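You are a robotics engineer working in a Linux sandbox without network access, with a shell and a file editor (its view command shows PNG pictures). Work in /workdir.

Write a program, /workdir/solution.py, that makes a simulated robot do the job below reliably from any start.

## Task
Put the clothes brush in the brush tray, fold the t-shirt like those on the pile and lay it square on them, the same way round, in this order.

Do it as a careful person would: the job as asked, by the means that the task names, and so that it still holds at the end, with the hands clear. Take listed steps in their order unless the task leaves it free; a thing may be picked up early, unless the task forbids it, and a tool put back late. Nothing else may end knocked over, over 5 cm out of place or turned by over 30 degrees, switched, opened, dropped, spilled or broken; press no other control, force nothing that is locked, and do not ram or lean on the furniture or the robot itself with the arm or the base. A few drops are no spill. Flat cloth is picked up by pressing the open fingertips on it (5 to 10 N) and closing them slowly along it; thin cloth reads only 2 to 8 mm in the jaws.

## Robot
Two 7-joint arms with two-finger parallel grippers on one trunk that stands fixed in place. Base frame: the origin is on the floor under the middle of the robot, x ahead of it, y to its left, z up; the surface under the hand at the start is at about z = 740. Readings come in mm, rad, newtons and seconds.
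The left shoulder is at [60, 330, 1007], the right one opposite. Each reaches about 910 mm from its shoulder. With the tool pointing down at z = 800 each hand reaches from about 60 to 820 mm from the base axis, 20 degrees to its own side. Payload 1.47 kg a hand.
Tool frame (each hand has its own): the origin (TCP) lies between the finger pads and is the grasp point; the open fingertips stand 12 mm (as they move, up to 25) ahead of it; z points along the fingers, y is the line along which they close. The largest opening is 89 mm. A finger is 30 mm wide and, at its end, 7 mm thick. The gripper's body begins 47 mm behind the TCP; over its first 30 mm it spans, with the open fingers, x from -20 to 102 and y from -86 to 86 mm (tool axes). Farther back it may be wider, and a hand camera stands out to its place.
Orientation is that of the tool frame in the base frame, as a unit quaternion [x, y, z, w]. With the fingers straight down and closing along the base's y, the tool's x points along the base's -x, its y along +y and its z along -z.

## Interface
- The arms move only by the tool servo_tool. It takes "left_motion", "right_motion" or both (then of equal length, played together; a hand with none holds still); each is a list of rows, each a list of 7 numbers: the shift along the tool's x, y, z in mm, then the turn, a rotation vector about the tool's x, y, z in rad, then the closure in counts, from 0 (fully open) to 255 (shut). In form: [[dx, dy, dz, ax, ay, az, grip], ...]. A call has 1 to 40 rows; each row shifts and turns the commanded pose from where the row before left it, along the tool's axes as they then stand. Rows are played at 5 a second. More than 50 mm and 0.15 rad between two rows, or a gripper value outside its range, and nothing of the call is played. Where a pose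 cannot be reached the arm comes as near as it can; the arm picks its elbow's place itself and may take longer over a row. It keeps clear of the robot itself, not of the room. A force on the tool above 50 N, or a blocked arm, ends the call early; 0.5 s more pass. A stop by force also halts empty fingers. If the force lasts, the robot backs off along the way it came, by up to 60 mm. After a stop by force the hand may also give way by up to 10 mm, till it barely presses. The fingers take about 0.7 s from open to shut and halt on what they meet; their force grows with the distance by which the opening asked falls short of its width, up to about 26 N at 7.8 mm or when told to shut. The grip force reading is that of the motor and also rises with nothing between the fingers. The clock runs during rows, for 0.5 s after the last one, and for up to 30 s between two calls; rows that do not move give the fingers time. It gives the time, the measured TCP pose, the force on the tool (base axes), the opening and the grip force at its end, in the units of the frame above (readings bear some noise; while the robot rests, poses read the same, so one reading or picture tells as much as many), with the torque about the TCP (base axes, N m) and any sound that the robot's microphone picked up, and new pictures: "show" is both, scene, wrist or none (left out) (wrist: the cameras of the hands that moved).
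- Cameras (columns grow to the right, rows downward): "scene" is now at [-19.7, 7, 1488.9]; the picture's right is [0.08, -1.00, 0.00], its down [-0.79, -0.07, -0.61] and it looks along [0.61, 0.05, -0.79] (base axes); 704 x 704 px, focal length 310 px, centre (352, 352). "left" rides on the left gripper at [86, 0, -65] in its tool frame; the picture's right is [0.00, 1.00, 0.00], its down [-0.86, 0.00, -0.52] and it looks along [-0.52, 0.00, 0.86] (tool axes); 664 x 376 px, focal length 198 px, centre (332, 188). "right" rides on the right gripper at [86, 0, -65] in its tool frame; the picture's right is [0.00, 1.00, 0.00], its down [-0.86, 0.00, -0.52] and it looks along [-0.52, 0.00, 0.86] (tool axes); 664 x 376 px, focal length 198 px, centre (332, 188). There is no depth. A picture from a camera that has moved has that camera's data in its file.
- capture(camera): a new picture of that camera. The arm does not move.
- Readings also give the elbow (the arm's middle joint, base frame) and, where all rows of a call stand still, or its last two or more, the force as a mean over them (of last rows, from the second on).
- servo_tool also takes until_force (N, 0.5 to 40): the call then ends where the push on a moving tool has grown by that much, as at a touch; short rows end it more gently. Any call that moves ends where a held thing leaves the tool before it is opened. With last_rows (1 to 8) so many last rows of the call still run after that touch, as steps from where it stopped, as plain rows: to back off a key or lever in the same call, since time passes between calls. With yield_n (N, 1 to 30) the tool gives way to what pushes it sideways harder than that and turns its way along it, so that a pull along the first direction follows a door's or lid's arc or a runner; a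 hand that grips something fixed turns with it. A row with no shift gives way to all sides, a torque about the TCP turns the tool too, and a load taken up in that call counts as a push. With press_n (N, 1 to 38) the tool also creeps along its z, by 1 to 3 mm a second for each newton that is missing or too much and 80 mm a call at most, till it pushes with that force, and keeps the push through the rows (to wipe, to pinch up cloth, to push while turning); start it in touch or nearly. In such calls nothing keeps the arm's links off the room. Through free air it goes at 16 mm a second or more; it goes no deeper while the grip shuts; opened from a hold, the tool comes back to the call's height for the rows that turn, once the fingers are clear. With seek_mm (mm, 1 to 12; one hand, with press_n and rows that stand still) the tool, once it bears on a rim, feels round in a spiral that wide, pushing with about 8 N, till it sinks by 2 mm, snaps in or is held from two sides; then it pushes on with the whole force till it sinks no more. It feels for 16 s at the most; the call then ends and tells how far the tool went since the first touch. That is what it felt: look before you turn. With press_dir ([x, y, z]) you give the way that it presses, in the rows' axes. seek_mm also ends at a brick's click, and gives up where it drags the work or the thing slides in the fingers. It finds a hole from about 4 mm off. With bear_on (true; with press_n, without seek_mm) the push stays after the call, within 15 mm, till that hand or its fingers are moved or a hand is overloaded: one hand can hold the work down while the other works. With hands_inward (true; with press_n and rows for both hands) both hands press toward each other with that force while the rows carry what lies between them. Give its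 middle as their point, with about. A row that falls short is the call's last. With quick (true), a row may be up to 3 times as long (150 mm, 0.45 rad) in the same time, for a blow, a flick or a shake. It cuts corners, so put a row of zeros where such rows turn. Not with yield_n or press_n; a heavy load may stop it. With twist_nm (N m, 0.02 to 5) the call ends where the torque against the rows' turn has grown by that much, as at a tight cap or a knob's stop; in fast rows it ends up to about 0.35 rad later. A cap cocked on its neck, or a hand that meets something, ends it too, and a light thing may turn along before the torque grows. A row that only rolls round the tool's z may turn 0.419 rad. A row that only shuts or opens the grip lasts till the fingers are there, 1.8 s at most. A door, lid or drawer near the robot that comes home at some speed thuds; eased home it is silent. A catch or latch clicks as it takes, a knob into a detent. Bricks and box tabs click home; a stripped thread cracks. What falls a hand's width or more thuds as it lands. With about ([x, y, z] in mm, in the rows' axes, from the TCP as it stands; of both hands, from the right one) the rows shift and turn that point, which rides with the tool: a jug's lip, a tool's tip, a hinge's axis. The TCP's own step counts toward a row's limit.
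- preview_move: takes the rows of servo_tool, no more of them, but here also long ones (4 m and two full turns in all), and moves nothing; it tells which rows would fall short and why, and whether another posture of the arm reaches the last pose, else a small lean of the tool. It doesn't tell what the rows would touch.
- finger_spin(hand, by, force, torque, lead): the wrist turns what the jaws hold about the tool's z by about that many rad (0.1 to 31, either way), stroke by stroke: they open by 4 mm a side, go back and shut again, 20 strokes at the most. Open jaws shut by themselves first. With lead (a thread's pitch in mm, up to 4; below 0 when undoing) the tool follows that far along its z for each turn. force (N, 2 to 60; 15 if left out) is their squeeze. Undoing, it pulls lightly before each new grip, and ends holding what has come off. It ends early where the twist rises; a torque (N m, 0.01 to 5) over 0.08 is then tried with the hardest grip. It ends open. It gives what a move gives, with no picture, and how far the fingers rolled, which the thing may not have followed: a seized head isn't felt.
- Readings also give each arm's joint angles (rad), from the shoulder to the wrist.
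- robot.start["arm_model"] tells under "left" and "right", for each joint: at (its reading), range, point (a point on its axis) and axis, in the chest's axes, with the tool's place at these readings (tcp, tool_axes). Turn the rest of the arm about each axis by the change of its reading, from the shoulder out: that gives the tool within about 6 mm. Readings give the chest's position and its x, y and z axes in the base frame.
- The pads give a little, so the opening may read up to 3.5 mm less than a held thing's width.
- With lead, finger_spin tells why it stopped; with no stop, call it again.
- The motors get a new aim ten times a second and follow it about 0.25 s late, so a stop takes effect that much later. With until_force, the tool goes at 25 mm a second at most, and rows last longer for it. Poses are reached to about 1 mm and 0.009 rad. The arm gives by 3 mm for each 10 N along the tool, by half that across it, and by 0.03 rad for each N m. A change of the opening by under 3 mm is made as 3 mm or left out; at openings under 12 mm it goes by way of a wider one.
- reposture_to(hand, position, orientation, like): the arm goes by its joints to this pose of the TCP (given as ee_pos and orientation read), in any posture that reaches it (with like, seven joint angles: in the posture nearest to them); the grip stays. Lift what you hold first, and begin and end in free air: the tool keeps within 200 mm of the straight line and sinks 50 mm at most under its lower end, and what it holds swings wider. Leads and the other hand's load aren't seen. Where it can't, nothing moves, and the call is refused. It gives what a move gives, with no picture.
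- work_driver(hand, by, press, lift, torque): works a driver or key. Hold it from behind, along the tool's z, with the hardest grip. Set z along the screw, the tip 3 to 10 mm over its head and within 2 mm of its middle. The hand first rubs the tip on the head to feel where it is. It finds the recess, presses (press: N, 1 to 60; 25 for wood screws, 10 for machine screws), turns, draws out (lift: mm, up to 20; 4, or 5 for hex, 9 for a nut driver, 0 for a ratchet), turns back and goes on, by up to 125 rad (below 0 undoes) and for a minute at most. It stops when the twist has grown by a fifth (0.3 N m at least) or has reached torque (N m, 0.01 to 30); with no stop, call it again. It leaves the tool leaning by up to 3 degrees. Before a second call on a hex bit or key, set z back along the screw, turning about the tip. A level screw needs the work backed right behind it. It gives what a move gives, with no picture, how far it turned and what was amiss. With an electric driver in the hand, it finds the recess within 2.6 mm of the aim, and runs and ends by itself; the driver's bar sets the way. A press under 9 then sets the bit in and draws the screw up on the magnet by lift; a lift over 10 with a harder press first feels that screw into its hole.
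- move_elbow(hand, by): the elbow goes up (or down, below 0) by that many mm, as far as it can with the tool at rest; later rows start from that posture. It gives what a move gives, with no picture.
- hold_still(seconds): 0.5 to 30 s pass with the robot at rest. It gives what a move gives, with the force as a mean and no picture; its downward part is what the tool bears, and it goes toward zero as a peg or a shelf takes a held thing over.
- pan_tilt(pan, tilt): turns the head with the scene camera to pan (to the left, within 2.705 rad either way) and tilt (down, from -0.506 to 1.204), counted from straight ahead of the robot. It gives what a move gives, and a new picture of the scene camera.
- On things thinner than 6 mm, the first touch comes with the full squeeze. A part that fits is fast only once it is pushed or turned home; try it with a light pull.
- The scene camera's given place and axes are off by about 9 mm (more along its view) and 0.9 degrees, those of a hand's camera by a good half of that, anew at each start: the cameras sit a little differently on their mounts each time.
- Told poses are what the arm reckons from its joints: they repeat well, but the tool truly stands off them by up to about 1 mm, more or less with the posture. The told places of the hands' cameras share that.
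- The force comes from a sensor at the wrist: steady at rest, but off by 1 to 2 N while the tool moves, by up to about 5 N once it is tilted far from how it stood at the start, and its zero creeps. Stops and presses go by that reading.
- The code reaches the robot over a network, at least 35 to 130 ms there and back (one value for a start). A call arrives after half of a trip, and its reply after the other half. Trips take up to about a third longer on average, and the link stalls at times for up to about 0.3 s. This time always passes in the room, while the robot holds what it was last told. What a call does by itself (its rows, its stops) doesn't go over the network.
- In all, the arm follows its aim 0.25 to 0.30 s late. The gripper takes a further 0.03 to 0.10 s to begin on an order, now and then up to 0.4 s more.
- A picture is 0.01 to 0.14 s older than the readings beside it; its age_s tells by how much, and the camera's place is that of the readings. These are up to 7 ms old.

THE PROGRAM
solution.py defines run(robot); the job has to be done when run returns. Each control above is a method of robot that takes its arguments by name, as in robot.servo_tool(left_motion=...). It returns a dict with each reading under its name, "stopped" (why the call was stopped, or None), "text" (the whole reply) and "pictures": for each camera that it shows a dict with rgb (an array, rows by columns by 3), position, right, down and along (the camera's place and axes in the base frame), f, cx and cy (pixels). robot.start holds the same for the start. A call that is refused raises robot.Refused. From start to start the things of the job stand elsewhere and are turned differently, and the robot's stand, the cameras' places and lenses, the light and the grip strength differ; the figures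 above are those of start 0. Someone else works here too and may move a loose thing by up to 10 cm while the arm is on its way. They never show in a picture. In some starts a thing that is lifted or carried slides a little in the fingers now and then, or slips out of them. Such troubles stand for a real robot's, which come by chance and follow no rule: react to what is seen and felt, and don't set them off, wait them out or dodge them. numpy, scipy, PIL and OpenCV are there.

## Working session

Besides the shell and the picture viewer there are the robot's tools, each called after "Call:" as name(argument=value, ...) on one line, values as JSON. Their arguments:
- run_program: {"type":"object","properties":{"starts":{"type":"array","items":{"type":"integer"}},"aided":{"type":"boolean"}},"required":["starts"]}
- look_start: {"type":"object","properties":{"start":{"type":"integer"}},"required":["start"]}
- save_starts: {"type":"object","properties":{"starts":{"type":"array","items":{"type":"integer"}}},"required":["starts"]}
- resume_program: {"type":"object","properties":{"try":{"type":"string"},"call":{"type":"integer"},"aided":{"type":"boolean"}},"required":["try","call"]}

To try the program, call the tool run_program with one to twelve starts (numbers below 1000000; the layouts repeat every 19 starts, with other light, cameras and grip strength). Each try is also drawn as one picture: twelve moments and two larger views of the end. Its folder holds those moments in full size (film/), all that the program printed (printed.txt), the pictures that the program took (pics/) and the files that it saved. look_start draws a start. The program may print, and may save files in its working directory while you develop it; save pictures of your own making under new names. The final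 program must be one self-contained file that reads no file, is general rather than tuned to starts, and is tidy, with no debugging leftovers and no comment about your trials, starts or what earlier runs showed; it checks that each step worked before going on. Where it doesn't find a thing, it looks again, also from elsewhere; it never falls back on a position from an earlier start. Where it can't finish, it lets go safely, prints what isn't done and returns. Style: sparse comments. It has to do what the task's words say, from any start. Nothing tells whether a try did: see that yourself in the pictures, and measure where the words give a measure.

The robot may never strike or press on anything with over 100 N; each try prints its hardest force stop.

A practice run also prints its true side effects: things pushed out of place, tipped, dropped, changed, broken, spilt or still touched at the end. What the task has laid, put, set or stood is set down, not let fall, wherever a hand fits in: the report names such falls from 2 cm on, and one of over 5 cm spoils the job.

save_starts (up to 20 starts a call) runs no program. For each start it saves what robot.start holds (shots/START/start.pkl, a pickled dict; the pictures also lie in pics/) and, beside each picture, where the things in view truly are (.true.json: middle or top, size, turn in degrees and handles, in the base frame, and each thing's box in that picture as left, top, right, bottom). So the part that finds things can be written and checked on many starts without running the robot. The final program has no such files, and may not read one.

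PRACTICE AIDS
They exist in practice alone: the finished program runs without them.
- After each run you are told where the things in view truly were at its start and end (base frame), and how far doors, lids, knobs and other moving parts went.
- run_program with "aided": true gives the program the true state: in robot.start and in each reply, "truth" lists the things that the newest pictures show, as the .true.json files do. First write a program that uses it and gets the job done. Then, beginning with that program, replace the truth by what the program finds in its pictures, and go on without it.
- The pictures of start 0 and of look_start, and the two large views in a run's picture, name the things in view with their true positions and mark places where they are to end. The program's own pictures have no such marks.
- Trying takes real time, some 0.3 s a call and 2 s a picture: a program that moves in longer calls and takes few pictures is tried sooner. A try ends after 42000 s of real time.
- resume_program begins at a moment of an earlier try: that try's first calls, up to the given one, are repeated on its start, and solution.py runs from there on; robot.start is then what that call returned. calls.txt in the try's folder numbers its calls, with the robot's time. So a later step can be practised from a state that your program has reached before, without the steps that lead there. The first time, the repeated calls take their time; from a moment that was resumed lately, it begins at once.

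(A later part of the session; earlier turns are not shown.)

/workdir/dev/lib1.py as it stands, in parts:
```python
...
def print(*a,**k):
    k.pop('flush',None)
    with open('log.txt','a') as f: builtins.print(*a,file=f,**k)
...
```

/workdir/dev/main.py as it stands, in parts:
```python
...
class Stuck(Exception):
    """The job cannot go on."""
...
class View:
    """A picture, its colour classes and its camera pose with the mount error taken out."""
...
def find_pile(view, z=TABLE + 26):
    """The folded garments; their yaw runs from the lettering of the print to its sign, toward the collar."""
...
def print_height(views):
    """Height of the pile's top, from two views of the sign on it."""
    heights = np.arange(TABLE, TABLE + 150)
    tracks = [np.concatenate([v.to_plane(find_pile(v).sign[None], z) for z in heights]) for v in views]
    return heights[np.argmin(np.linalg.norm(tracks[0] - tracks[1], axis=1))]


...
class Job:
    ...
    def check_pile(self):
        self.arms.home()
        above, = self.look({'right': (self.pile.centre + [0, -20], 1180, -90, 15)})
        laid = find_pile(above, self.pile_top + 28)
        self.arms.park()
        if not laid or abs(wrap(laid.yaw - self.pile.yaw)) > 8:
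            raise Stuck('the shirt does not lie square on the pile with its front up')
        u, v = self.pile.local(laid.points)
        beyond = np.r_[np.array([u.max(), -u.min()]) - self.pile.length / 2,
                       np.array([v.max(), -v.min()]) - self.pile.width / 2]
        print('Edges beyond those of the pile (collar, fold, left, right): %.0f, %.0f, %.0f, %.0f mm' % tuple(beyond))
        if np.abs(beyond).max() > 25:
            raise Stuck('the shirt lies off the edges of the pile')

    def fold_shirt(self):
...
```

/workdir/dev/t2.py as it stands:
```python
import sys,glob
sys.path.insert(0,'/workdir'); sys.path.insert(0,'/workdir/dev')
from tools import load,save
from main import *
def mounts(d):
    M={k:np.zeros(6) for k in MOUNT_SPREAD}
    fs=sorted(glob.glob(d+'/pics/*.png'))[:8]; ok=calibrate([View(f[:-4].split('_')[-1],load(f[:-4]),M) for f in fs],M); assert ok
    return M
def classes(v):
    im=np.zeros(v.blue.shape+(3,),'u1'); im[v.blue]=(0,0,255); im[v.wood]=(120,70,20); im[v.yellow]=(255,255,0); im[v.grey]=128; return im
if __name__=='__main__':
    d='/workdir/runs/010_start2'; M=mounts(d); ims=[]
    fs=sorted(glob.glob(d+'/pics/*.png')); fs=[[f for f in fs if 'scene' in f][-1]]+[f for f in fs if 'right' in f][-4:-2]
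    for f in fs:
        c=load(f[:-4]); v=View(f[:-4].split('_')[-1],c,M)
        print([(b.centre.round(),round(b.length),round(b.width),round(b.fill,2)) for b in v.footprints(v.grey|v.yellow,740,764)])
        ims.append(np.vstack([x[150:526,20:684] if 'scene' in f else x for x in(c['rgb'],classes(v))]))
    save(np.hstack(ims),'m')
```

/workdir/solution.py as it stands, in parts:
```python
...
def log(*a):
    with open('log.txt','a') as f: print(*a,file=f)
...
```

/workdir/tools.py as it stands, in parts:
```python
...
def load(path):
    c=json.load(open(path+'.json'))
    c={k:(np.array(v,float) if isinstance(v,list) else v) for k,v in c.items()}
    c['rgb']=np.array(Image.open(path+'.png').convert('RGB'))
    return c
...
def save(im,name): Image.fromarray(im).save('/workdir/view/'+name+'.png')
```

```bash
cd /workdir/dev; cp main.py ../solution.py; cat > b5.py <<'E'
from t2 import *
import re
rows=[]
for s in (200,202,203,204,206):
    d=f'/workdir/runs/020_start{s}'; L=open(d+'/log.txt').read().split('\n')
    k=[i for i,l in enumerate(L) if 'DROPPED' in l][0]
    print(s); print('\n'.join(l[:150] for l in L[k-3:k+14] if 'TRUTH' not in l))
    n=sum(1 for l in L[:k] if 'capture scene' in l)
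    fs=sorted(glob.glob(d+'/pics/*scene.png'))
    print(n,len(fs))
E
python b5.py
```

```text
200
#70 [1655s clk 133.5] servo_tool  servo_tool<fold_side<fold_sides 
    left p=[234.4, -107.2, 835.0] F=[0.3, 0.1, 0.0] w=4.4 q=[0.53, 0.25, 0.68, 2.21, -0.22, 0.75, 1.36] el=[140.0, 245.0, 1281.0] 
    right p=[685.7, -101.8, 922.1] F=[0.0, -0.3, -0.3] w=0.0 q=[0.38, 0.39, -0.04, 1.91, -0.56, 0.26, 0.78] el=[210.0, -272.0, 1258.0]
    DROPPED ('fold_side', 2, 'right', 0.5)
#71 [1661s clk None] capture scene servo_tool<fold_side<fold_sides
#72 [1747s clk 135.8] servo_tool  fold_side<fold_sides<fold_shirt 
    left p=[233.5, -102.1, 771.7] F=[0.1, 0.3, 1.1] w=4.4 q=[0.6, 0.39, 0.58, 2.25, -0.39, 0.6, 1.47] el=[169.0, 220.0, 1261.0] 
    right p=[693.4, -192.0, 773.2] F=[0.0, -0.1, 0.2] w=0.0 q=[0.26, 0.74, -0.02, 1.6, -0.21, 0.66, 0.91] el=[289.0, -270.0, 1188.0]
#73 [1829s clk 138.3] servo_tool  release<fold_side<fold_sides 
    left p=[233.6, -147.9, 789.9] F=[0.3, 0.3, 0.0] w=45.2 q=[0.65, 0.47, 0.6, 2.07, -0.41, 0.72, 1.51] el=[179.0, 203.0, 1248.0] 
    right p=[670.8, -232.7, 791.4] F=[-0.1, 0.2, -0.2] w=45.2 q=[0.21, 0.61, -0.02, 1.76, -0.21, 0.62, 0.85] el=[268.0, -287.0, 1216.0]
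#74 [1863s clk 139.3] servo_tool  release<fold_side<fold_sides 
    left p=[234.0, -147.5, 850.4] F=[0.3, 0.5, 0.3] w=45.2 q=[0.59, 0.34, 0.67, 2.05, -0.28, 0.84, 1.42] el=[155.0, 227.0, 1269.0] 
    right p=[670.3, -232.2, 850.5] F=[-0.5, 0.0, -0.2] w=45.2 q=[0.2, 0.51, -0.01, 1.74, -0.19, 0.74, 0.82] el=[246.0, -292.0, 1237.0]
10 22
202
#100 [2804s clk 188.9] servo_tool  servo_tool<bring_hem_up<fold_hem 
    left p=[229.5, 119.1, 956.5] F=[-0.1, -0.1, -0.6] w=0.0 q=[0.39, -0.87, 0.47, 2.71, 0.32, 1.18, 2.18] el=[-127.0, 381.0, 1233.0] 
    right p=[230.4, -65.8, 957.1] F=[-0.4, 0.2, -0.4] w=4.1 q=[0.2, -0.78, 0.72, 2.58, 0.47, 1.18, 2.17] el=[-122.0, -331.0, 1243.0]
    DROPPED ('bring_hem_up', 1, 'left', 0.6)
#101 [2809s clk None] capture scene servo_tool<bring_hem_up<fold_hem
#102 [2891s clk 191.1] servo_tool  bring_hem_up<fold_hem<fold_shirt 
    left p=[221.9, 114.9, 771.9] F=[-0.4, -0.1, -0.6] w=0.0 q=[0.31, -0.3, 0.8, 2.98, 0.41, 0.37, 2.28] el=[0.0, 310.0, 1298.0] 
    right p=[223.8, -61.5, 774.9] F=[-0.9, -1.4, 10.8] w=4.1 q=[-0.12, -0.27, 1.3, 2.82, 0.48, 0.4, 2.31] el=[2.0, -272.0, 1293.0]
#103 [2992s clk 193.9] servo_tool  release<bring_hem_up<fold_hem 
    left p=[176.7, 115.1, 790.5] F=[0.1, -0.2, -0.5] w=44.9 q=[0.7, -0.48, 0.57, 3.05, 0.38, 0.51, 2.47] el=[-32.0, 370.0, 1287.0] 
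    right p=[176.9, -62.4, 790.3] F=[-0.5, 0.2, 0.1] w=45.2 q=[0.22, -0.44, 1.15, 2.87, 0.67, 0.54, 2.32] el=[-55.0, -307.0, 1281.0]
#104 [3021s clk 194.9] servo_tool  release<bring_hem_up<fold_hem 
    left p=[177.0, 115.8, 850.5] F=[0.0, 0.0, -0.6] w=44.9 q=[0.72, -0.76, 0.49, 2.99, 0.35, 0.84, 2.44] el=[-82.0, 422.0, 1252.0] 
    right p=[176.8, -62.9, 849.7] F=[-0.3, -0.2, 0.0] w=45.2 q=[0.35, -0.69, 0.93, 2.82, 0.64, 0.85, 2.29] el=[-108.0, -347.0, 1252.0]
13 18
203
#134 [4619s clk 281.0] servo_tool  servo_tool<lay_on_pile<stack_shirt 
    left p=[522.2, 136.0, 912.8] F=[-0.3, -0.4, -0.6] w=6.8 q=[0.18, 0.17, 0.23, 2.0, -0.05, 0.99, -1.68] el=[157.0, 300.0, 1287.0] 
    right p=[430.7, -14.9, 913.5] F=[0.4, 0.1, 0.2] w=7.6 q=[0.08, 0.14, 0.64, 2.06, -0.1, 0.97, 2.9] el=[141.0, -292.0, 1291.0]
    DROPPED ('lay_on_pile', 1, 'right', 0.4)
#135 [4623s clk None] capture scene servo_tool<lay_on_pile<stack_shirt
#136 [4906s clk 287.0] servo_tool  let_go<_run_code<_run_module_as_main 
    left p=[523.1, 134.5, 793.7] F=[0.1, -0.6, 1.1] w=6.8 q=[0.2, 0.38, 0.21, 2.09, -0.13, 0.69, -1.63] el=[211.0, 288.0, 1260.0] 
    right p=[430.5, -14.5, 794.6] F=[0.6, 0.2, 3.0] w=7.6 q=[0.19, 0.38, 0.52, 2.16, -0.29, 0.68, 3.03] el=[202.0, -276.0, 1263.0]
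    TEXT ["stopped in row 27 (right hand): the force on the tool changed by as much as was asked; the commanded pose now lies on the row's line, as fa
#137 [4990s clk 288.6] servo_tool  let_go<_run_code<_run_module_as_main 
    left p=[523.2, 135.5, 794.0] F=[0.2, -0.4, 0.1] w=50.0 q=[0.2, 0.38, 0.21, 2.1, -0.13, 0.69, -1.63] el=[211.0, 289.0, 1260.0] 
    right p=[429.9, -15.5, 793.7] F=[0.1, -0.5, 0.5] w=49.6 q=[0.19, 0.38, 0.52, 2.16, -0.3, 0.68, 3.04] el=[202.0, -276.0, 1263.0]
#138 [5039s clk 289.8] servo_tool  rise<let_go<_run_code 
    left p=[522.5, 135.7, 899.1] F=[0.1, -0.2, -0.6] w=50.0 q=[0.17, 0.19, 0.24, 2.01, -0.06, 0.96, -1.68] el=[162.0, 300.0, 1285.0] 
18 20
204
#85 [2384s clk 163.9] servo_tool  servo_tool<fold_side<fold_sides 
    left p=[682.6, 253.0, 902.1] F=[0.0, 0.2, 0.0] w=0.0 q=[0.24, 0.35, -0.11, 1.95, -0.24, 0.42, 0.51] el=[206.0, 300.0, 1265.0] 
    right p=[234.0, 219.7, 821.4] F=[-0.1, -0.3, 0.2] w=3.9 q=[0.79, 0.62, 0.52, 1.71, -0.23, 0.94, 1.38] el=[186.0, -165.0, 1220.0]
    DROPPED ('fold_side', 3, 'left', 0.4)
#86 [2390s clk None] capture scene servo_tool<fold_side<fold_sides
#87 [2536s clk 165.9] servo_tool  fold_side<fold_sides<fold_shirt 
    left p=[689.4, 370.1, 774.3] F=[-0.1, -0.6, 0.1] w=0.0 q=[0.06, 0.67, -0.12, 1.74, -0.04, 0.55, 0.53] el=[283.0, 322.0, 1204.0] 
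    right p=[234.8, 278.3, 772.9] F=[-0.6, 0.1, -0.3] w=3.9 q=[0.9, 0.88, 0.48, 1.4, -0.25, 0.98, 1.37] el=[201.0, -114.0, 1156.0]
#88 [2626s clk 168.3] servo_tool  release<fold_side<fold_sides 
    left p=[667.3, 410.1, 792.0] F=[0.0, 0.0, 0.2] w=45.2 q=[-0.0, 0.58, -0.12, 1.83, -0.04, 0.53, 0.45] el=[265.0, 337.0, 1223.0] 
    right p=[234.1, 324.2, 791.3] F=[-0.6, -0.1, 0.0] w=44.7 q=[1.01, 1.03, 0.45, 1.07, -0.24, 1.15, 1.37] el=[187.0, -85.0, 1119.0]
#89 [2636s clk 169.5] servo_tool  release<fold_side<fold_sides 
    left p=[667.1, 409.4, 851.4] F=[0.1, 0.3, -0.1] w=45.2 q=[0.0, 0.48, -0.13, 1.81, -0.04, 0.66, 0.44] el=[241.0, 336.0, 1243.0] 
    right p=[234.5, 324.0, 851.7] F=[-0.4, -0.2, -0.2] w=44.7 q=[1.01, 0.96, 0.46, 1.01, -0.22, 1.27, 1.37] el=[181.0, -91.0, 1137.0]
#90 [2640s clk 171.1] servo_tool  rise<park<search 
    left p=[666.8, 408.9, 870.1] F=[0.2, 0.0, 0.1] w=45.2 q=[0.01, 0.45, -0.13, 1.8, -0.04, 0.71, 0.44] el=[234.0, 336.0, 1249.0] 
11 17
206
#135 [4741s clk 284.3] servo_tool  servo_tool<lay_on_pile<stack_shirt 
    left p=[507.7, -40.7, 1147.0] F=[0.0, 0.3, 0.0] w=0.0 q=[0.32, 0.08, 0.39, 1.57, -0.04, 1.13, -1.12] el=[121.0, 289.0, 1295.0] 
    right p=[467.4, -223.3, 1142.5] F=[-0.8, 0.6, -1.2] w=7.2 q=[-0.09, -0.31, 0.32, 1.87, 0.02, 1.41, 2.02] el=[20.0, -310.0, 1301.0]
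    DROPPED ('lay_on_pile', 2, 'left', 0.5)
#136 [4745s clk None] capture scene servo_tool<lay_on_pile<stack_shirt
#137 [4937s clk 288.0] servo_tool  lay_on_pile<stack_shirt<_run_code 
    left p=[602.9, 90.6, 778.4] F=[0.2, 0.6, -0.1] w=0.0 q=[0.2, 0.66, 0.25, 1.7, -0.21, 0.81, -1.57] el=[274.0, 273.0, 1207.0] 
    right p=[510.7, -60.8, 790.1] F=[-3.5, -1.5, 20.2] w=7.2 q=[0.14, 0.47, 0.42, 2.02, -0.29, 0.7, 2.85] el=[230.0, -285.0, 1247.0]
#138 [5146s clk 290.9] servo_tool  release<lay_on_pile<stack_shirt 
    left p=[641.1, 67.1, 795.6] F=[0.1, 0.2, -0.4] w=45.2 q=[0.24, 0.78, 0.25, 1.44, -0.21, 0.95, -1.57] el=[292.0, 260.0, 1181.0] 
    right p=[546.3, -85.8, 797.0] F=[-1.2, 1.2, 1.5] w=44.5 q=[0.07, 0.51, 0.43, 1.93, -0.29, 0.75, 2.78] el=[243.0, -296.0, 1240.0]
#139 [5196s clk 291.9] servo_tool  release<lay_on_pile<stack_shirt 
    left p=[641.4, 66.6, 855.9] F=[0.2, 0.2, -0.4] w=45.2 q=[0.23, 0.7, 0.27, 1.4, -0.19, 1.07, -1.59] el=[277.0, 264.0, 1199.0] 
    right p=[546.4, -86.4, 857.0] F=[-1.1, 0.1, -0.4] w=44.5 q=[0.05, 0.4, 0.45, 1.9, -0.21, 0.88, 2.73] el=[216.0, -299.0, 1259.0]
18 21
```

```bash
cd /workdir/dev; cat > b5.py <<'E'
from t2 import *
rows=[]
for s,n in ((200,10),(202,13),(203,18),(204,11),(206,18)):
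    d=f'/workdir/runs/020_start{s}'; fs=sorted(glob.glob(d+'/pics/*scene.png'))
    pick=[fs[n],fs[min(n+1,len(fs)-1)],fs[min(n+2,len(fs)-1)],fs[min(n+3,len(fs)-1)]]
    t=[]
    for f in pick:
        c=load(f[:-4]); k=c['f']/310; h=int(200*k); w=int(250*k); cy=int(352+20*k)
        im=cv2.resize(c['rgb'][cy-h:cy+h,352-w:352+w],(400,320)); cv2.putText(im,f'{s} {f[-13:-10]}',(5,15),0,.5,(255,255,255),1); t.append(im)
    rows.append(np.hstack(t))
save(np.vstack(rows),'m')
E
python b5.py
```

```text
(no output)
```

View /workdir/view/m.png

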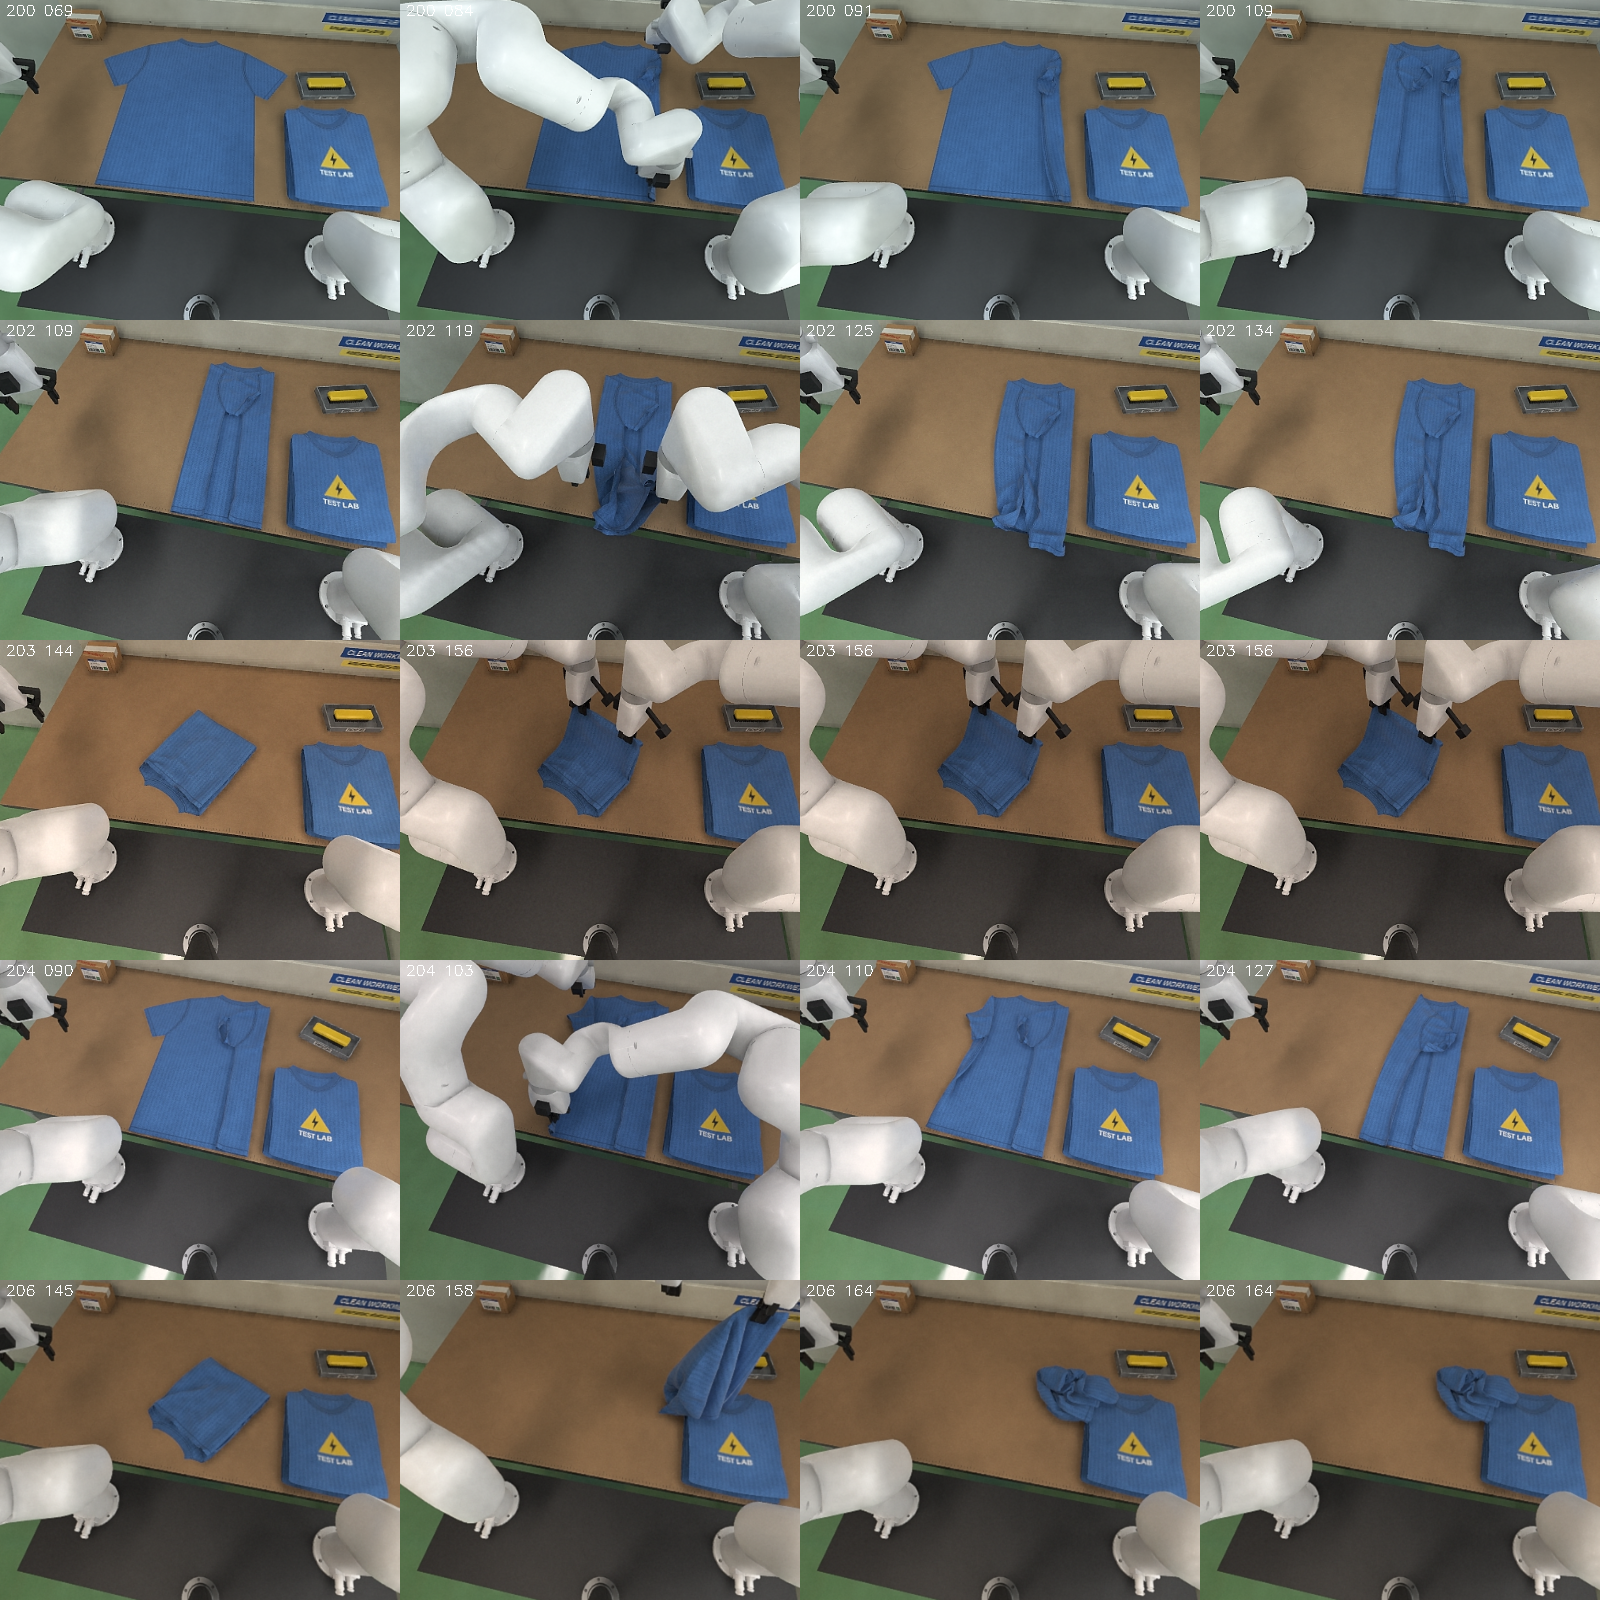

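```bash
cd /workdir/dev; grep -v TRUTH ../runs/020_start202/log.txt | tail -n 48 | cut -c1-170; ls ../runs/020_start202/film
```

```text
#103 [2992s clk 193.9] servo_tool  release<bring_hem_up<fold_hem 
    left p=[176.7, 115.1, 790.5] F=[0.1, -0.2, -0.5] w=44.9 q=[0.7, -0.48, 0.57, 3.05, 0.38, 0.51, 2.47] el=[-32.0, 370.0, 1287.0] 
    right p=[176.9, -62.4, 790.3] F=[-0.5, 0.2, 0.1] w=45.2 q=[0.22, -0.44, 1.15, 2.87, 0.67, 0.54, 2.32] el=[-55.0, -307.0, 1281.0]
#104 [3021s clk 194.9] servo_tool  release<bring_hem_up<fold_hem 
    left p=[177.0, 115.8, 850.5] F=[0.0, 0.0, -0.6] w=44.9 q=[0.72, -0.76, 0.49, 2.99, 0.35, 0.84, 2.44] el=[-82.0, 422.0, 1252.0] 
    right p=[176.8, -62.9, 849.7] F=[-0.3, -0.2, 0.0] w=45.2 q=[0.35, -0.69, 0.93, 2.82, 0.64, 0.85, 2.29] el=[-108.0, -347.0, 1252.0]
#105 [3045s clk 195.7] servo_tool  rise<park<search 
    left p=[176.6, 115.6, 870.1] F=[-0.2, 0.1, -0.5] w=44.9 q=[0.72, -0.82, 0.47, 2.95, 0.33, 0.93, 2.43] el=[-92.0, 431.0, 1242.0] 
    right p=[176.8, -62.1, 870.8] F=[-0.7, 0.5, 0.1] w=45.2 q=[0.37, -0.75, 0.88, 2.79, 0.61, 0.94, 2.29] el=[-118.0, -355.0, 1244.0]
#106 [3129s clk 198.9] servo_tool  park<search<shirt 
    left p=[331.6, 519.9, 998.1] F=[-0.1, -0.6, -0.4] w=88.7 q=[0.55, -0.86, -0.86, 2.37, -0.62, 1.45, 0.51] el=[-90.0, 468.0, 1224.0] 
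    right p=[331.8, -519.2, 1002.2] F=[-0.6, 0.0, 0.0] w=88.7 q=[0.18, -0.64, -0.63, 2.39, -0.38, 1.32, 0.27] el=[-72.0, -386.0, 1268.0]
#107 [3133s clk None] capture scene view<search<shirt
#108 [3226s clk 202.0] servo_tool  bring_hem_up<fold_hem<fold_shirt 
    left p=[329.2, 203.8, 950.3] F=[-0.1, -0.1, -0.2] w=88.7 q=[0.63, -0.6, -0.17, 2.62, -0.1, 1.12, 1.92] el=[-35.0, 410.0, 1278.0] 
    right p=[331.4, -196.8, 949.6] F=[-0.6, -0.1, -0.1] w=88.7 q=[0.26, -0.58, 0.18, 2.61, 0.11, 1.11, 1.76] el=[-56.0, -350.0, 1281.0]
#109 [3314s clk 204.3] servo_tool  pinch<bring_hem_up<fold_hem 
    left p=[126.1, 35.3, 811.8] F=[0.2, 0.0, -0.3] w=47.9 q=[0.86, -0.31, 0.58, 2.83, 0.15, 0.58, 2.95] el=[8.0, 346.0, 1300.0]
#110 [3414s clk 206.4] servo_tool  pinch<bring_hem_up<fold_hem 
    right p=[133.7, -80.1, 811.3] F=[-0.5, 0.0, 0.1] w=48.3 q=[0.68, -0.58, 0.82, 2.96, 0.56, 0.66, 2.45] el=[-66.0, -383.0, 1272.0]
#111 [3422s clk None] capture left view<pinch<bring_hem_up
#112 [3431s clk None] capture right view<pinch<bring_hem_up
#113 [3540s clk 208.4] servo_tool  rise<park<search 
    left p=[126.3, 35.9, 870.0] F=[-0.2, -0.3, -0.4] w=47.9 q=[0.93, -0.49, 0.49, 2.76, 0.19, 0.83, 2.89] el=[-18.0, 394.0, 1287.0] 
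    right p=[133.8, -78.7, 869.8] F=[-0.6, 0.1, 0.2] w=48.3 q=[0.7, -0.79, 0.7, 2.88, 0.5, 0.95, 2.44] el=[-99.0, -421.0, 1242.0]
#114 [3712s clk 211.8] servo_tool  park<search<shirt 
    left p=[328.5, 520.1, 997.2] F=[0.1, -0.2, -0.3] w=88.7 q=[0.81, -1.15, -0.93, 2.34, -0.82, 1.68, 0.72] el=[-85.0, 543.0, 1156.0] 
    right p=[328.7, -520.9, 999.5] F=[-0.5, 0.0, 0.1] w=88.7 q=[0.55, -0.88, -0.86, 2.37, -0.63, 1.46, 0.51] el=[-95.0, -470.0, 1219.0]
#115 [3718s clk None] capture scene view<search<shirt
#116 [3829s clk 215.0] servo_tool  bring_hem_up<fold_hem<fold_shirt 
    left p=[330.1, 203.8, 949.6] F=[0.0, -0.4, -0.2] w=88.7 q=[0.98, -0.66, -0.48, 2.61, -0.32, 1.16, 2.12] el=[0.0, 463.0, 1267.0] 
    right p=[329.7, -196.8, 950.2] F=[-0.7, 0.2, -0.1] w=88.7 q=[0.63, -0.58, -0.16, 2.61, -0.09, 1.11, 1.94] el=[-30.0, -406.0, 1280.0]
#117 [3908s clk 217.2] servo_tool  pinch<bring_hem_up<fold_hem 
    left p=[125.7, 38.6, 812.2] F=[0.0, -0.2, -0.3] w=47.9 q=[1.14, -0.29, 0.27, 2.85, -0.01, 0.56, 3.06] el=[32.0, 357.0, 1302.0]
#118 [4026s clk 219.2] servo_tool  pinch<bring_hem_up<fold_hem 
    right p=[134.4, -79.8, 812.2] F=[-0.4, 0.1, 0.0] w=47.9 q=[0.97, -0.48, 0.45, 2.98, 0.22, 0.6, 2.69] el=[-12.0, -395.0, 1288.0]
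#119 [4035s clk None] capture left view<pinch<bring_hem_up
#120 [4047s clk None] capture right view<pinch<bring_hem_up
#121 [4159s clk 220.6] servo_tool  rise<park<search 
    left p=[125.7, 37.6, 870.3] F=[0.0, 0.0, -0.4] w=47.9 q=[1.17, -0.47, 0.24, 2.78, 0.04, 0.81, 3.0] el=[14.0, 406.0, 1291.0] 
    right p=[133.9, -79.3, 870.1] F=[-0.6, -0.3, -0.1] w=47.9 q=[1.01, -0.68, 0.37, 2.9, 0.2, 0.87, 2.67] el=[-34.0, -444.0, 1265.0]
#122 [4330s clk 224.4] servo_tool  park<search<shirt 
    left p=[330.4, 519.0, 1001.3] F=[0.0, -0.3, -0.2] w=88.7 q=[0.97, -1.33, -0.91, 2.31, -0.93, 1.86, 0.84] el=[-61.0, 583.0, 1107.0] 
    right p=[329.3, -519.2, 1000.7] F=[-0.7, 0.0, 0.1] w=88.7 q=[0.82, -1.15, -0.92, 2.34, -0.83, 1.69, 0.73] el=[-84.0, -545.0, 1155.0]
#123 [4338s clk None] capture scene view<search<shirt
#124 [4385s clk 225.4] servo_tool  park<let_go<_run_code 
    left p=[330.2, 520.3, 1000.0] F=[0.3, -0.2, -0.6] w=88.7 q=[0.98, -1.33, -0.92, 2.31, -0.93, 1.86, 0.84] el=[-61.0, 583.0, 1107.0] 
    right p=[329.6, -520.1, 999.5] F=[-0.5, 0.0, 0.2] w=88.7 q=[0.82, -1.16, -0.93, 2.33, -0.83, 1.69, 0.72] el=[-83.0, -546.0, 1154.0]
00_0s.png
01_16s.png
02_34s.png
03_44s.png
04_71s.png
05_74s.png
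06_117s.png
07_140s.png
08_166s.png
09_182s.png
10_212s.png
11_225s.png
```

View /workdir/runs/020_start202/film.png

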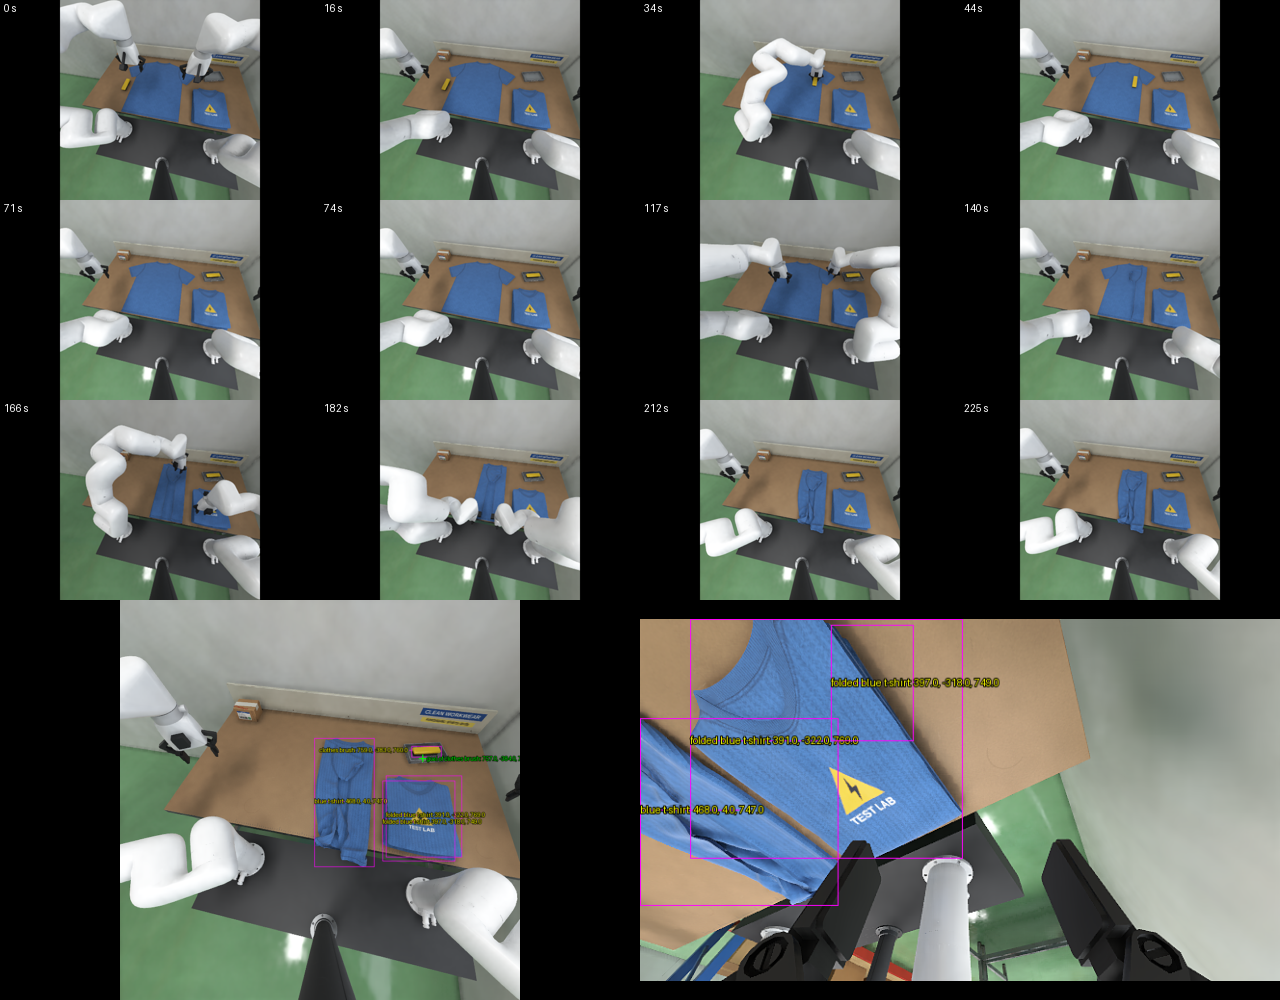

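```bash
cd /workdir/runs; grep -h "Edges" 016_*/printed.txt 018_*/printed.txt 019_*/printed.txt 020_*/printed.txt | sed 's/.*: //; s/ mm//; s/,//g' | awk '{printf "%s %s %s %s | L%+d W%+d\n",$1,$2,$3,$4,$1+$2,$3+$4}' | paste - - -; cd ../dev; z=797 python final.py 020 200 201
```

```text
8 13 -2 14 | L+21 W+12	2 13 2 -3 | L+15 W-1	11 12 -6 11 | L+23 W+5
3 11 -4 -8 | L+14 W-12	4 11 -3 -1 | L+15 W-4	1 6 2 -4 | L+7 W-2
-1 13 2 4 | L+12 W+6	-13 19 7 -4 | L+6 W+3	7 18 -3 -9 | L+25 W-12
5 7 2 12 | L+12 W+14	5 11 -5 7 | L+16 W+2	-17 18 -6 -2 | L+1 W-8
7 7 -4 -3 | L+14 W-7	1 12 -2 2 | L+13 W+0	6 3 -8 5 | L+9 W-3
11 3 -8 2 | L+14 W-6	3 4 -11 -7 | L+7 W-18	9 12 -4 -10 | L+21 W-14
5 13 -8 -4 | L+18 W-12	9 10 -7 -7 | L+19 W-14	5 7 -6 -0 | L+12 W-6
3 4 -12 -3 | L+7 W-15	5 17 -4 -11 | L+22 W-15	11 7 3 -3 | L+18 W+0
7 2 -1 5 | L+9 W+4	9 7 -5 -0 | L+16 W-5	12 3 0 -3 | L+15 W-3
4 11 -1 -0 | L+15 W-1	8 7 4 -4 | L+15 W+0	10 3 -12 -3 | L+13 W-15
14 7 -8 4 | L+21 W-4	5 14 4 5 | L+19 W+9	5 7 -5 -0 | L+12 W-5
11 13 7 -0 | L+24 W+7	2 10 -2 -3 | L+12 W-5	5 10 16 24 | L+15 W+40
12 7 -4 1 | L+19 W-3		
```

View /workdir/view/m.png

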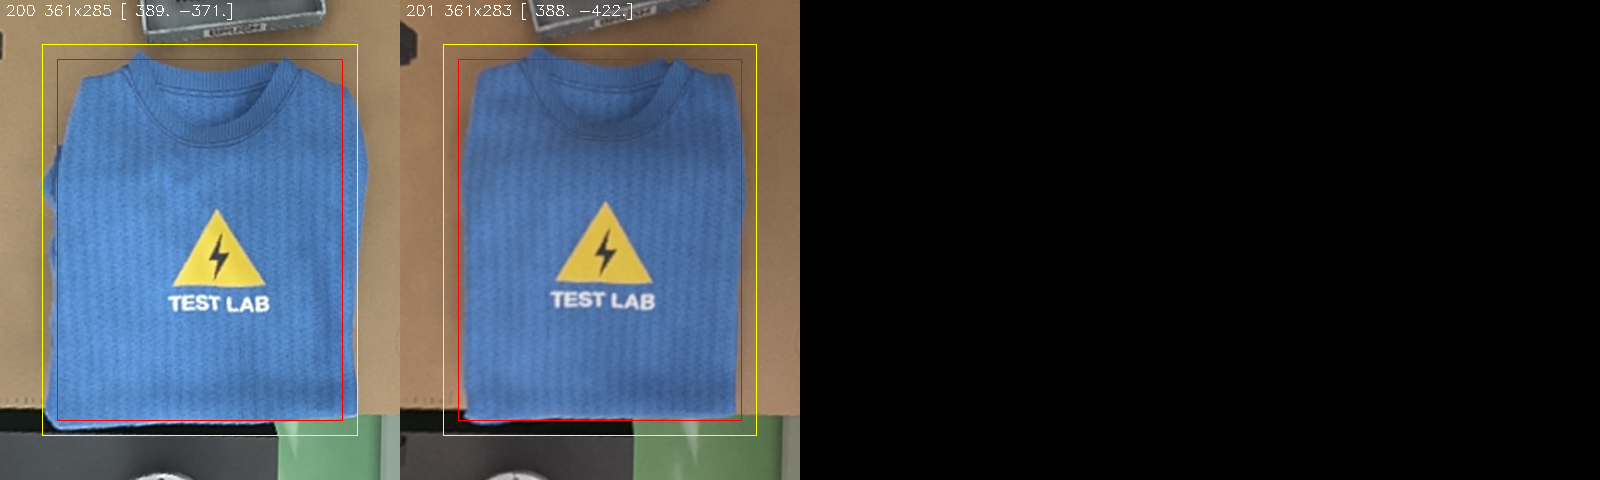

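```bash
cd /workdir/runs; grep TRUTH 018_start112/log.txt | tail -3 | cut -c1-700; for d in 016_* 018_*; do echo -n "$d $(grep -h Edges $d/printed.txt | sed 's/.*: //') | "; grep TRUTH $d/log.txt | grep -v "folded" | tail -1 | grep -o "'size[^]]*]" ; done
```

```text
    TRUTH {'name': 'blue t-shirt', 'centre': [378.0, -321.0, 793.0], 'corners': [[221.0, -453.0, 803.0], [565.0, -447.0, 771.0], [566.0, -196.0, 773.0], [218.0, -194.0, 802.0]], 'top_z': 817.0, 'own_corners': [[483.0, -263.0, 791.0], [478.0, -404.0, 799.0], [446.0, -289.0, 788.0], [467.0, -326.0, 795.0]], 'lies_open': 0.29, 'neck': [576.0, -319.0, 779.0]}
    TRUTH {'name': 'folded blue t-shirt', 'centre': [391.0, -322.0, 769.0], 'size': [286.0, 372.0, 20.0], 'yaw': -89.0, 'tilt': 0, 'foot_top_z': [760.0, 779.0]}
    TRUTH {'name': 'folded blue t-shirt', 'centre': [397.0, -318.0, 749.0], 'size': [286.0, 372.0, 20.0], 'yaw': -91.0, 'tilt': 0, 'foot_top_z': [736.0, 762.0]}
016_start100 8, 13, -2, 14 mm | 016_start101 2, 13, 2, -3 mm | 016_start102 11, 12, -6, 11 mm | 016_start103 3, 11, -4, -8 mm | 016_start104 4, 11, -3, -1 mm | 016_start105 1, 6, 2, -4 mm | 016_start106 -1, 13, 2, 4 mm | 016_start107 -13, 19, 7, -4 mm | 016_start108 7, 18, -3, -9 mm | 016_start109 5, 7, 2, 12 mm | 016_start110 5, 11, -5, 7 mm | 016_start111 -17, 18, -6, -2 mm | 018_start112 7, 7, -4, -3 mm | 018_start113 1, 12, -2, 2 mm | 018_start114 6, 3, -8, 5 mm | 018_start115 11, 3, -8, 2 mm | 018_start116 3, 4, -11, -7 mm | 018_start117 9, 12, -4, -10 mm | 018_start118 5, 13, -8, -4 mm | 018_start119 9, 10, -7, -7 mm | 018_start120 5, 7, -6, -0 mm | 018_start121 3, 4, -12, -3 mm | 018_start124 5, 17, -4, -11 mm | 018_start128 11, 7, 3, -3 mm | 
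```

```bash
cd /workdir/dev; python - <<'E'
s=open('main.py').read()
old='''        if np.abs(beyond).max() > 25:
            raise Stuck('the shirt lies off the edges of the pile')
'''
new='''        if np.abs(np.r_[beyond, laid.length - self.pile.length, laid.width - self.pile.width]).max() > 25:
            raise Stuck('the shirt does not match the size and the edges of the pile')
'''
assert old in s
open('main.py','w').write(s.replace(old,new))
E
cat > b6.py <<'E'
from t2 import *
for d in sorted(glob.glob('/workdir/runs/019_*'))+['/workdir/runs/020_start200','/workdir/runs/020_start201']:
    fs=sorted(glob.glob(d+'/pics/*right.png'))[1:]
    cands=[f for f in fs if load(f[:-4])['position'][2]>1170 and load(f[:-4])['position'][1]<-200]
    if len(cands)<2: continue
    M=mounts(d); v0,v1=[View('right',load(c[:-4]),M) for c in cands[-2:]]
    sc=[f for f in sorted(glob.glob(d+'/pics/*scene.png')) if f<cands[-2]][-1]
    top=print_height([v0,View('scene',load(sc[:-4]),M)]); p=find_pile(v0,top-5); l=find_pile(v1,top+28)
    print(d[-12:],top,round(p.length),round(p.width),'%+.0f %+.0f'%(l.length-p.length,l.width-p.width))
E
python b6.py; cp main.py ../solution.py; cp main.py main021.py; python -m pyflakes ../solution.py 2>&1 | head; awk 'length>120' ../solution.py | wc -l; python -c "
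import sys; sys.path.insert(0,'/workdir'); import solution"
```

```text
019_start200 770.0 359 285 +16 +5
019_start202 771.0 361 286 +19 -2
019_start203 770.0 360 286 +21 -1
019_start204 771.0 360 284 +19 +2
019_start205 771.0 360 287 +19 +2
019_start206 772.0 359 287 +15 -13
019_start207 771.0 360 285 +18 -6
019_start208 771.0 361 286 +21 +10
019_start209 770.0 361 285 +14 -4
019_start210 772.0 359 284 +24 +8
019_start211 771.0 360 284 +15 -6
python3.13: No module named pyflakes
0
Traceback (most recent call last):
  File "/workdir/dev/b6.py", line 8, in <module>
    top=print_height([v0,View('scene',load(sc[:-4]),M)]); p=find_pile(v0,top-5); l=find_pile(v1,top+28)
  File "/workdir/dev/main.py", line 318, in print_height
    tracks = [np.concatenate([v.to_plane(find_pile(v).sign[None], z) for z in heights]) for v in views]
                                         ^^^^^^^^^^^^^^^^^
AttributeError: 'NoneType' object has no attribute 'sign'
```

```bash
cd /workdir/dev; sed -i "s/+\['\/workdir\/runs\/020_start200','\/workdir\/runs\/020_start201'\]/+['\/workdir\/runs\/020_start201']/; s/'%+.0f %+.0f'%(l.length-p.length,l.width-p.width))/'%+.0f %+.0f'%(l.length-p.length,l.width-p.width),[(round(np.ptp(p.ends(o))),round(np.ptp(l.ends(o))-np.ptp(p.ends(o)))) for o in (-110,-70,0,70,110)])/" b6.py; python b6.py; python - <<'E'
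from t2 import *
d='/workdir/runs/020_start200'; M=mounts(d); ims=[]
fs=sorted(glob.glob(d+'/pics/*.png')); print([f[-13:-4] for f in fs[-14:]])
for f in fs[-14:]:
    c=load(f[:-4]); v=View(f[:-4].split('_')[-1],c,M); p=find_pile(v); print(f[-13:-4],np.round(c['position']),p and (round(p.length),round(p.width)))
E
```

```text
019_start200 770.0 359 285 +16 +5 [(338, 4), (356, 8), (344, 16), (354, 14), (332, 30)]
019_start202 771.0 361 286 +19 -2 [(338, 12), (358, 14), (344, 22), (354, 14), (332, 26)]
019_start203 770.0 360 286 +21 -1 [(340, 18), (356, 10), (345, 19), (354, 16), (334, 27)]
019_start204 771.0 360 284 +19 +2 [(338, 20), (358, 10), (344, 14), (352, 22), (332, 28)]
019_start205 771.0 360 287 +19 +2 [(340, 10), (358, 8), (344, 18), (352, 18), (334, 38)]
019_start206 772.0 359 287 +15 -13 [(336, 12), (356, 4), (344, 10), (352, 16), (330, 30)]
019_start207 771.0 360 285 +18 -6 [(338, 2), (358, -4), (344, 4), (354, 20), (332, 36)]
019_start208 771.0 361 286 +21 +10 [(340, 12), (358, 4), (345, 15), (353, 20), (332, 32)]
019_start209 770.0 361 285 +14 -4 [(338, 6), (358, 4), (345, 24), (354, 12), (332, 30)]
019_start210 772.0 359 284 +24 +8 [(340, 22), (356, 17), (344, 22), (354, 18), (332, 32)]
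019_start211 771.0 360 284 +15 -6 [(339, 4), (357, 8), (343, 11), (353, 18), (332, 25)]
020_start201 770.0 363 285 +22 -3 [(340, 2), (360, 0), (344, 10), (354, 24), (334, 28)]
['129_scene', '138_scene', '/140_left', '141_right', '143_scene', '145_right', '147_right', '152_scene', '154_right', '/158_left', '159_right', '175_right', '178_scene', '180_scene']
129_scene [ -31.    8. 1477.] (369, 297)
138_scene [ -31.    8. 1477.] None
/140_left [ 621.  299. 1149.] None
141_right [ 622. -249. 1150.] (385, 294)
143_scene [ -30.    8. 1477.] None
145_right [ 384. -383. 1180.] (361, 285)
147_right [ 390. -251. 1181.] (360, 286)
152_scene [ -31.    8. 1477.] (369, 298)
154_right [ 496.   52. 1151.] None
/158_left [589.  22. 877.] None
159_right [ 472. -170.  879.] None
175_right [ 389. -391. 1180.] None
178_scene [ -31.    8. 1477.] None
180_scene [ -31.    8. 1477.] None
```

```bash
cd /workdir/dev; sed -i "s/,\[(round(np.ptp.*$/,'%+.0f'%(l.fill*l.length-p.fill*p.length))/" b6.py; python b6.py; sed -n '/def check_pile/,/def fold_shirt/p' main.py
```

```text
019_start200 770.0 359 285 +16 +5 +6
019_start202 771.0 361 286 +19 -2 +13
019_start203 770.0 360 286 +21 -1 +12
019_start204 771.0 360 284 +19 +2 +5
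019_start205 771.0 360 287 +19 +2 +9
019_start206 772.0 359 287 +15 -13 +11
019_start207 771.0 360 285 +18 -6 +8
019_start208 771.0 361 286 +21 +10 +5
019_start209 770.0 361 285 +14 -4 +14
019_start210 772.0 359 284 +24 +8 +9
019_start211 771.0 360 284 +15 -6 +9
020_start201 770.0 363 285 +22 -3 +9
    def check_pile(self):
        self.arms.home()
        above, = self.look({'right': (self.pile.centre + [0, -20], 1180, -90, 15)})
        laid = find_pile(above, self.pile_top + 28)
        self.arms.park()
        if not laid or abs(wrap(laid.yaw - self.pile.yaw)) > 8:
            raise Stuck('the shirt does not lie square on the pile with its front up')
        u, v = self.pile.local(laid.points)
        beyond = np.r_[np.array([u.max(), -u.min()]) - self.pile.length / 2,
                       np.array([v.max(), -v.min()]) - self.pile.width / 2]
        print('Edges beyond those of the pile (collar, fold, left, right): %.0f, %.0f, %.0f, %.0f mm' % tuple(beyond))
        if np.abs(np.r_[beyond, laid.length - self.pile.length, laid.width - self.pile.width]).max() > 25:
            raise Stuck('the shirt does not match the size and the edges of the pile')

    def fold_shirt(self):
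```

```bash
cd /workdir/dev; python - <<'E'
s=open('main.py').read()
old=s[s.index("        print('Edges beyond those"):s.index("            raise Stuck('the shirt does not match the size")]
new='''        excess = laid.fill * laid.length - self.pile.fill * self.pile.length, laid.width - self.pile.width
        print('Edges beyond those of the pile (collar, fold, left, right): %.0f, %.0f, %.0f, %.0f mm' % tuple(beyond))
        print('Size over that of the pile (mean length, width): %.0f, %.0f mm' % excess)
        if np.abs(np.r_[beyond, excess]).max() > 25:
'''
open('main.py','w').write(s.replace(old,new))
E
cat > b7.py <<'E'
from t2 import *
d='/workdir/runs/020_start201'; M=mounts(d); fs=sorted(glob.glob(d+'/pics/*right.png'))[1:]
cands=[f for f in fs if load(f[:-4])['position'][2]>1170 and load(f[:-4])['position'][1]<-200]
v0,v1=[View('right',load(c[:-4]),M) for c in cands[-2:]]
class A:
    def home(s): pass
    def park(s): pass
j=Job.__new__(Job); j.arms=A(); j.pile_top=770.; j.pile=find_pile(v0,765); j.look=lambda s:[v1]; j.check_pile()
E
python b7.py; cp main.py ../solution.py; cp main.py main021.py; awk 'length>120' ../solution.py | wc -l; md5sum ../solution.py
```

```text
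Edges beyond those of the pile (collar, fold, left, right): 12, 7, -4, 1 mm
Size over that of the pile (mean length, width): 9, -3 mm
0
d6a0ac2f7c842638d684888b044ed779  ../solution.py
```

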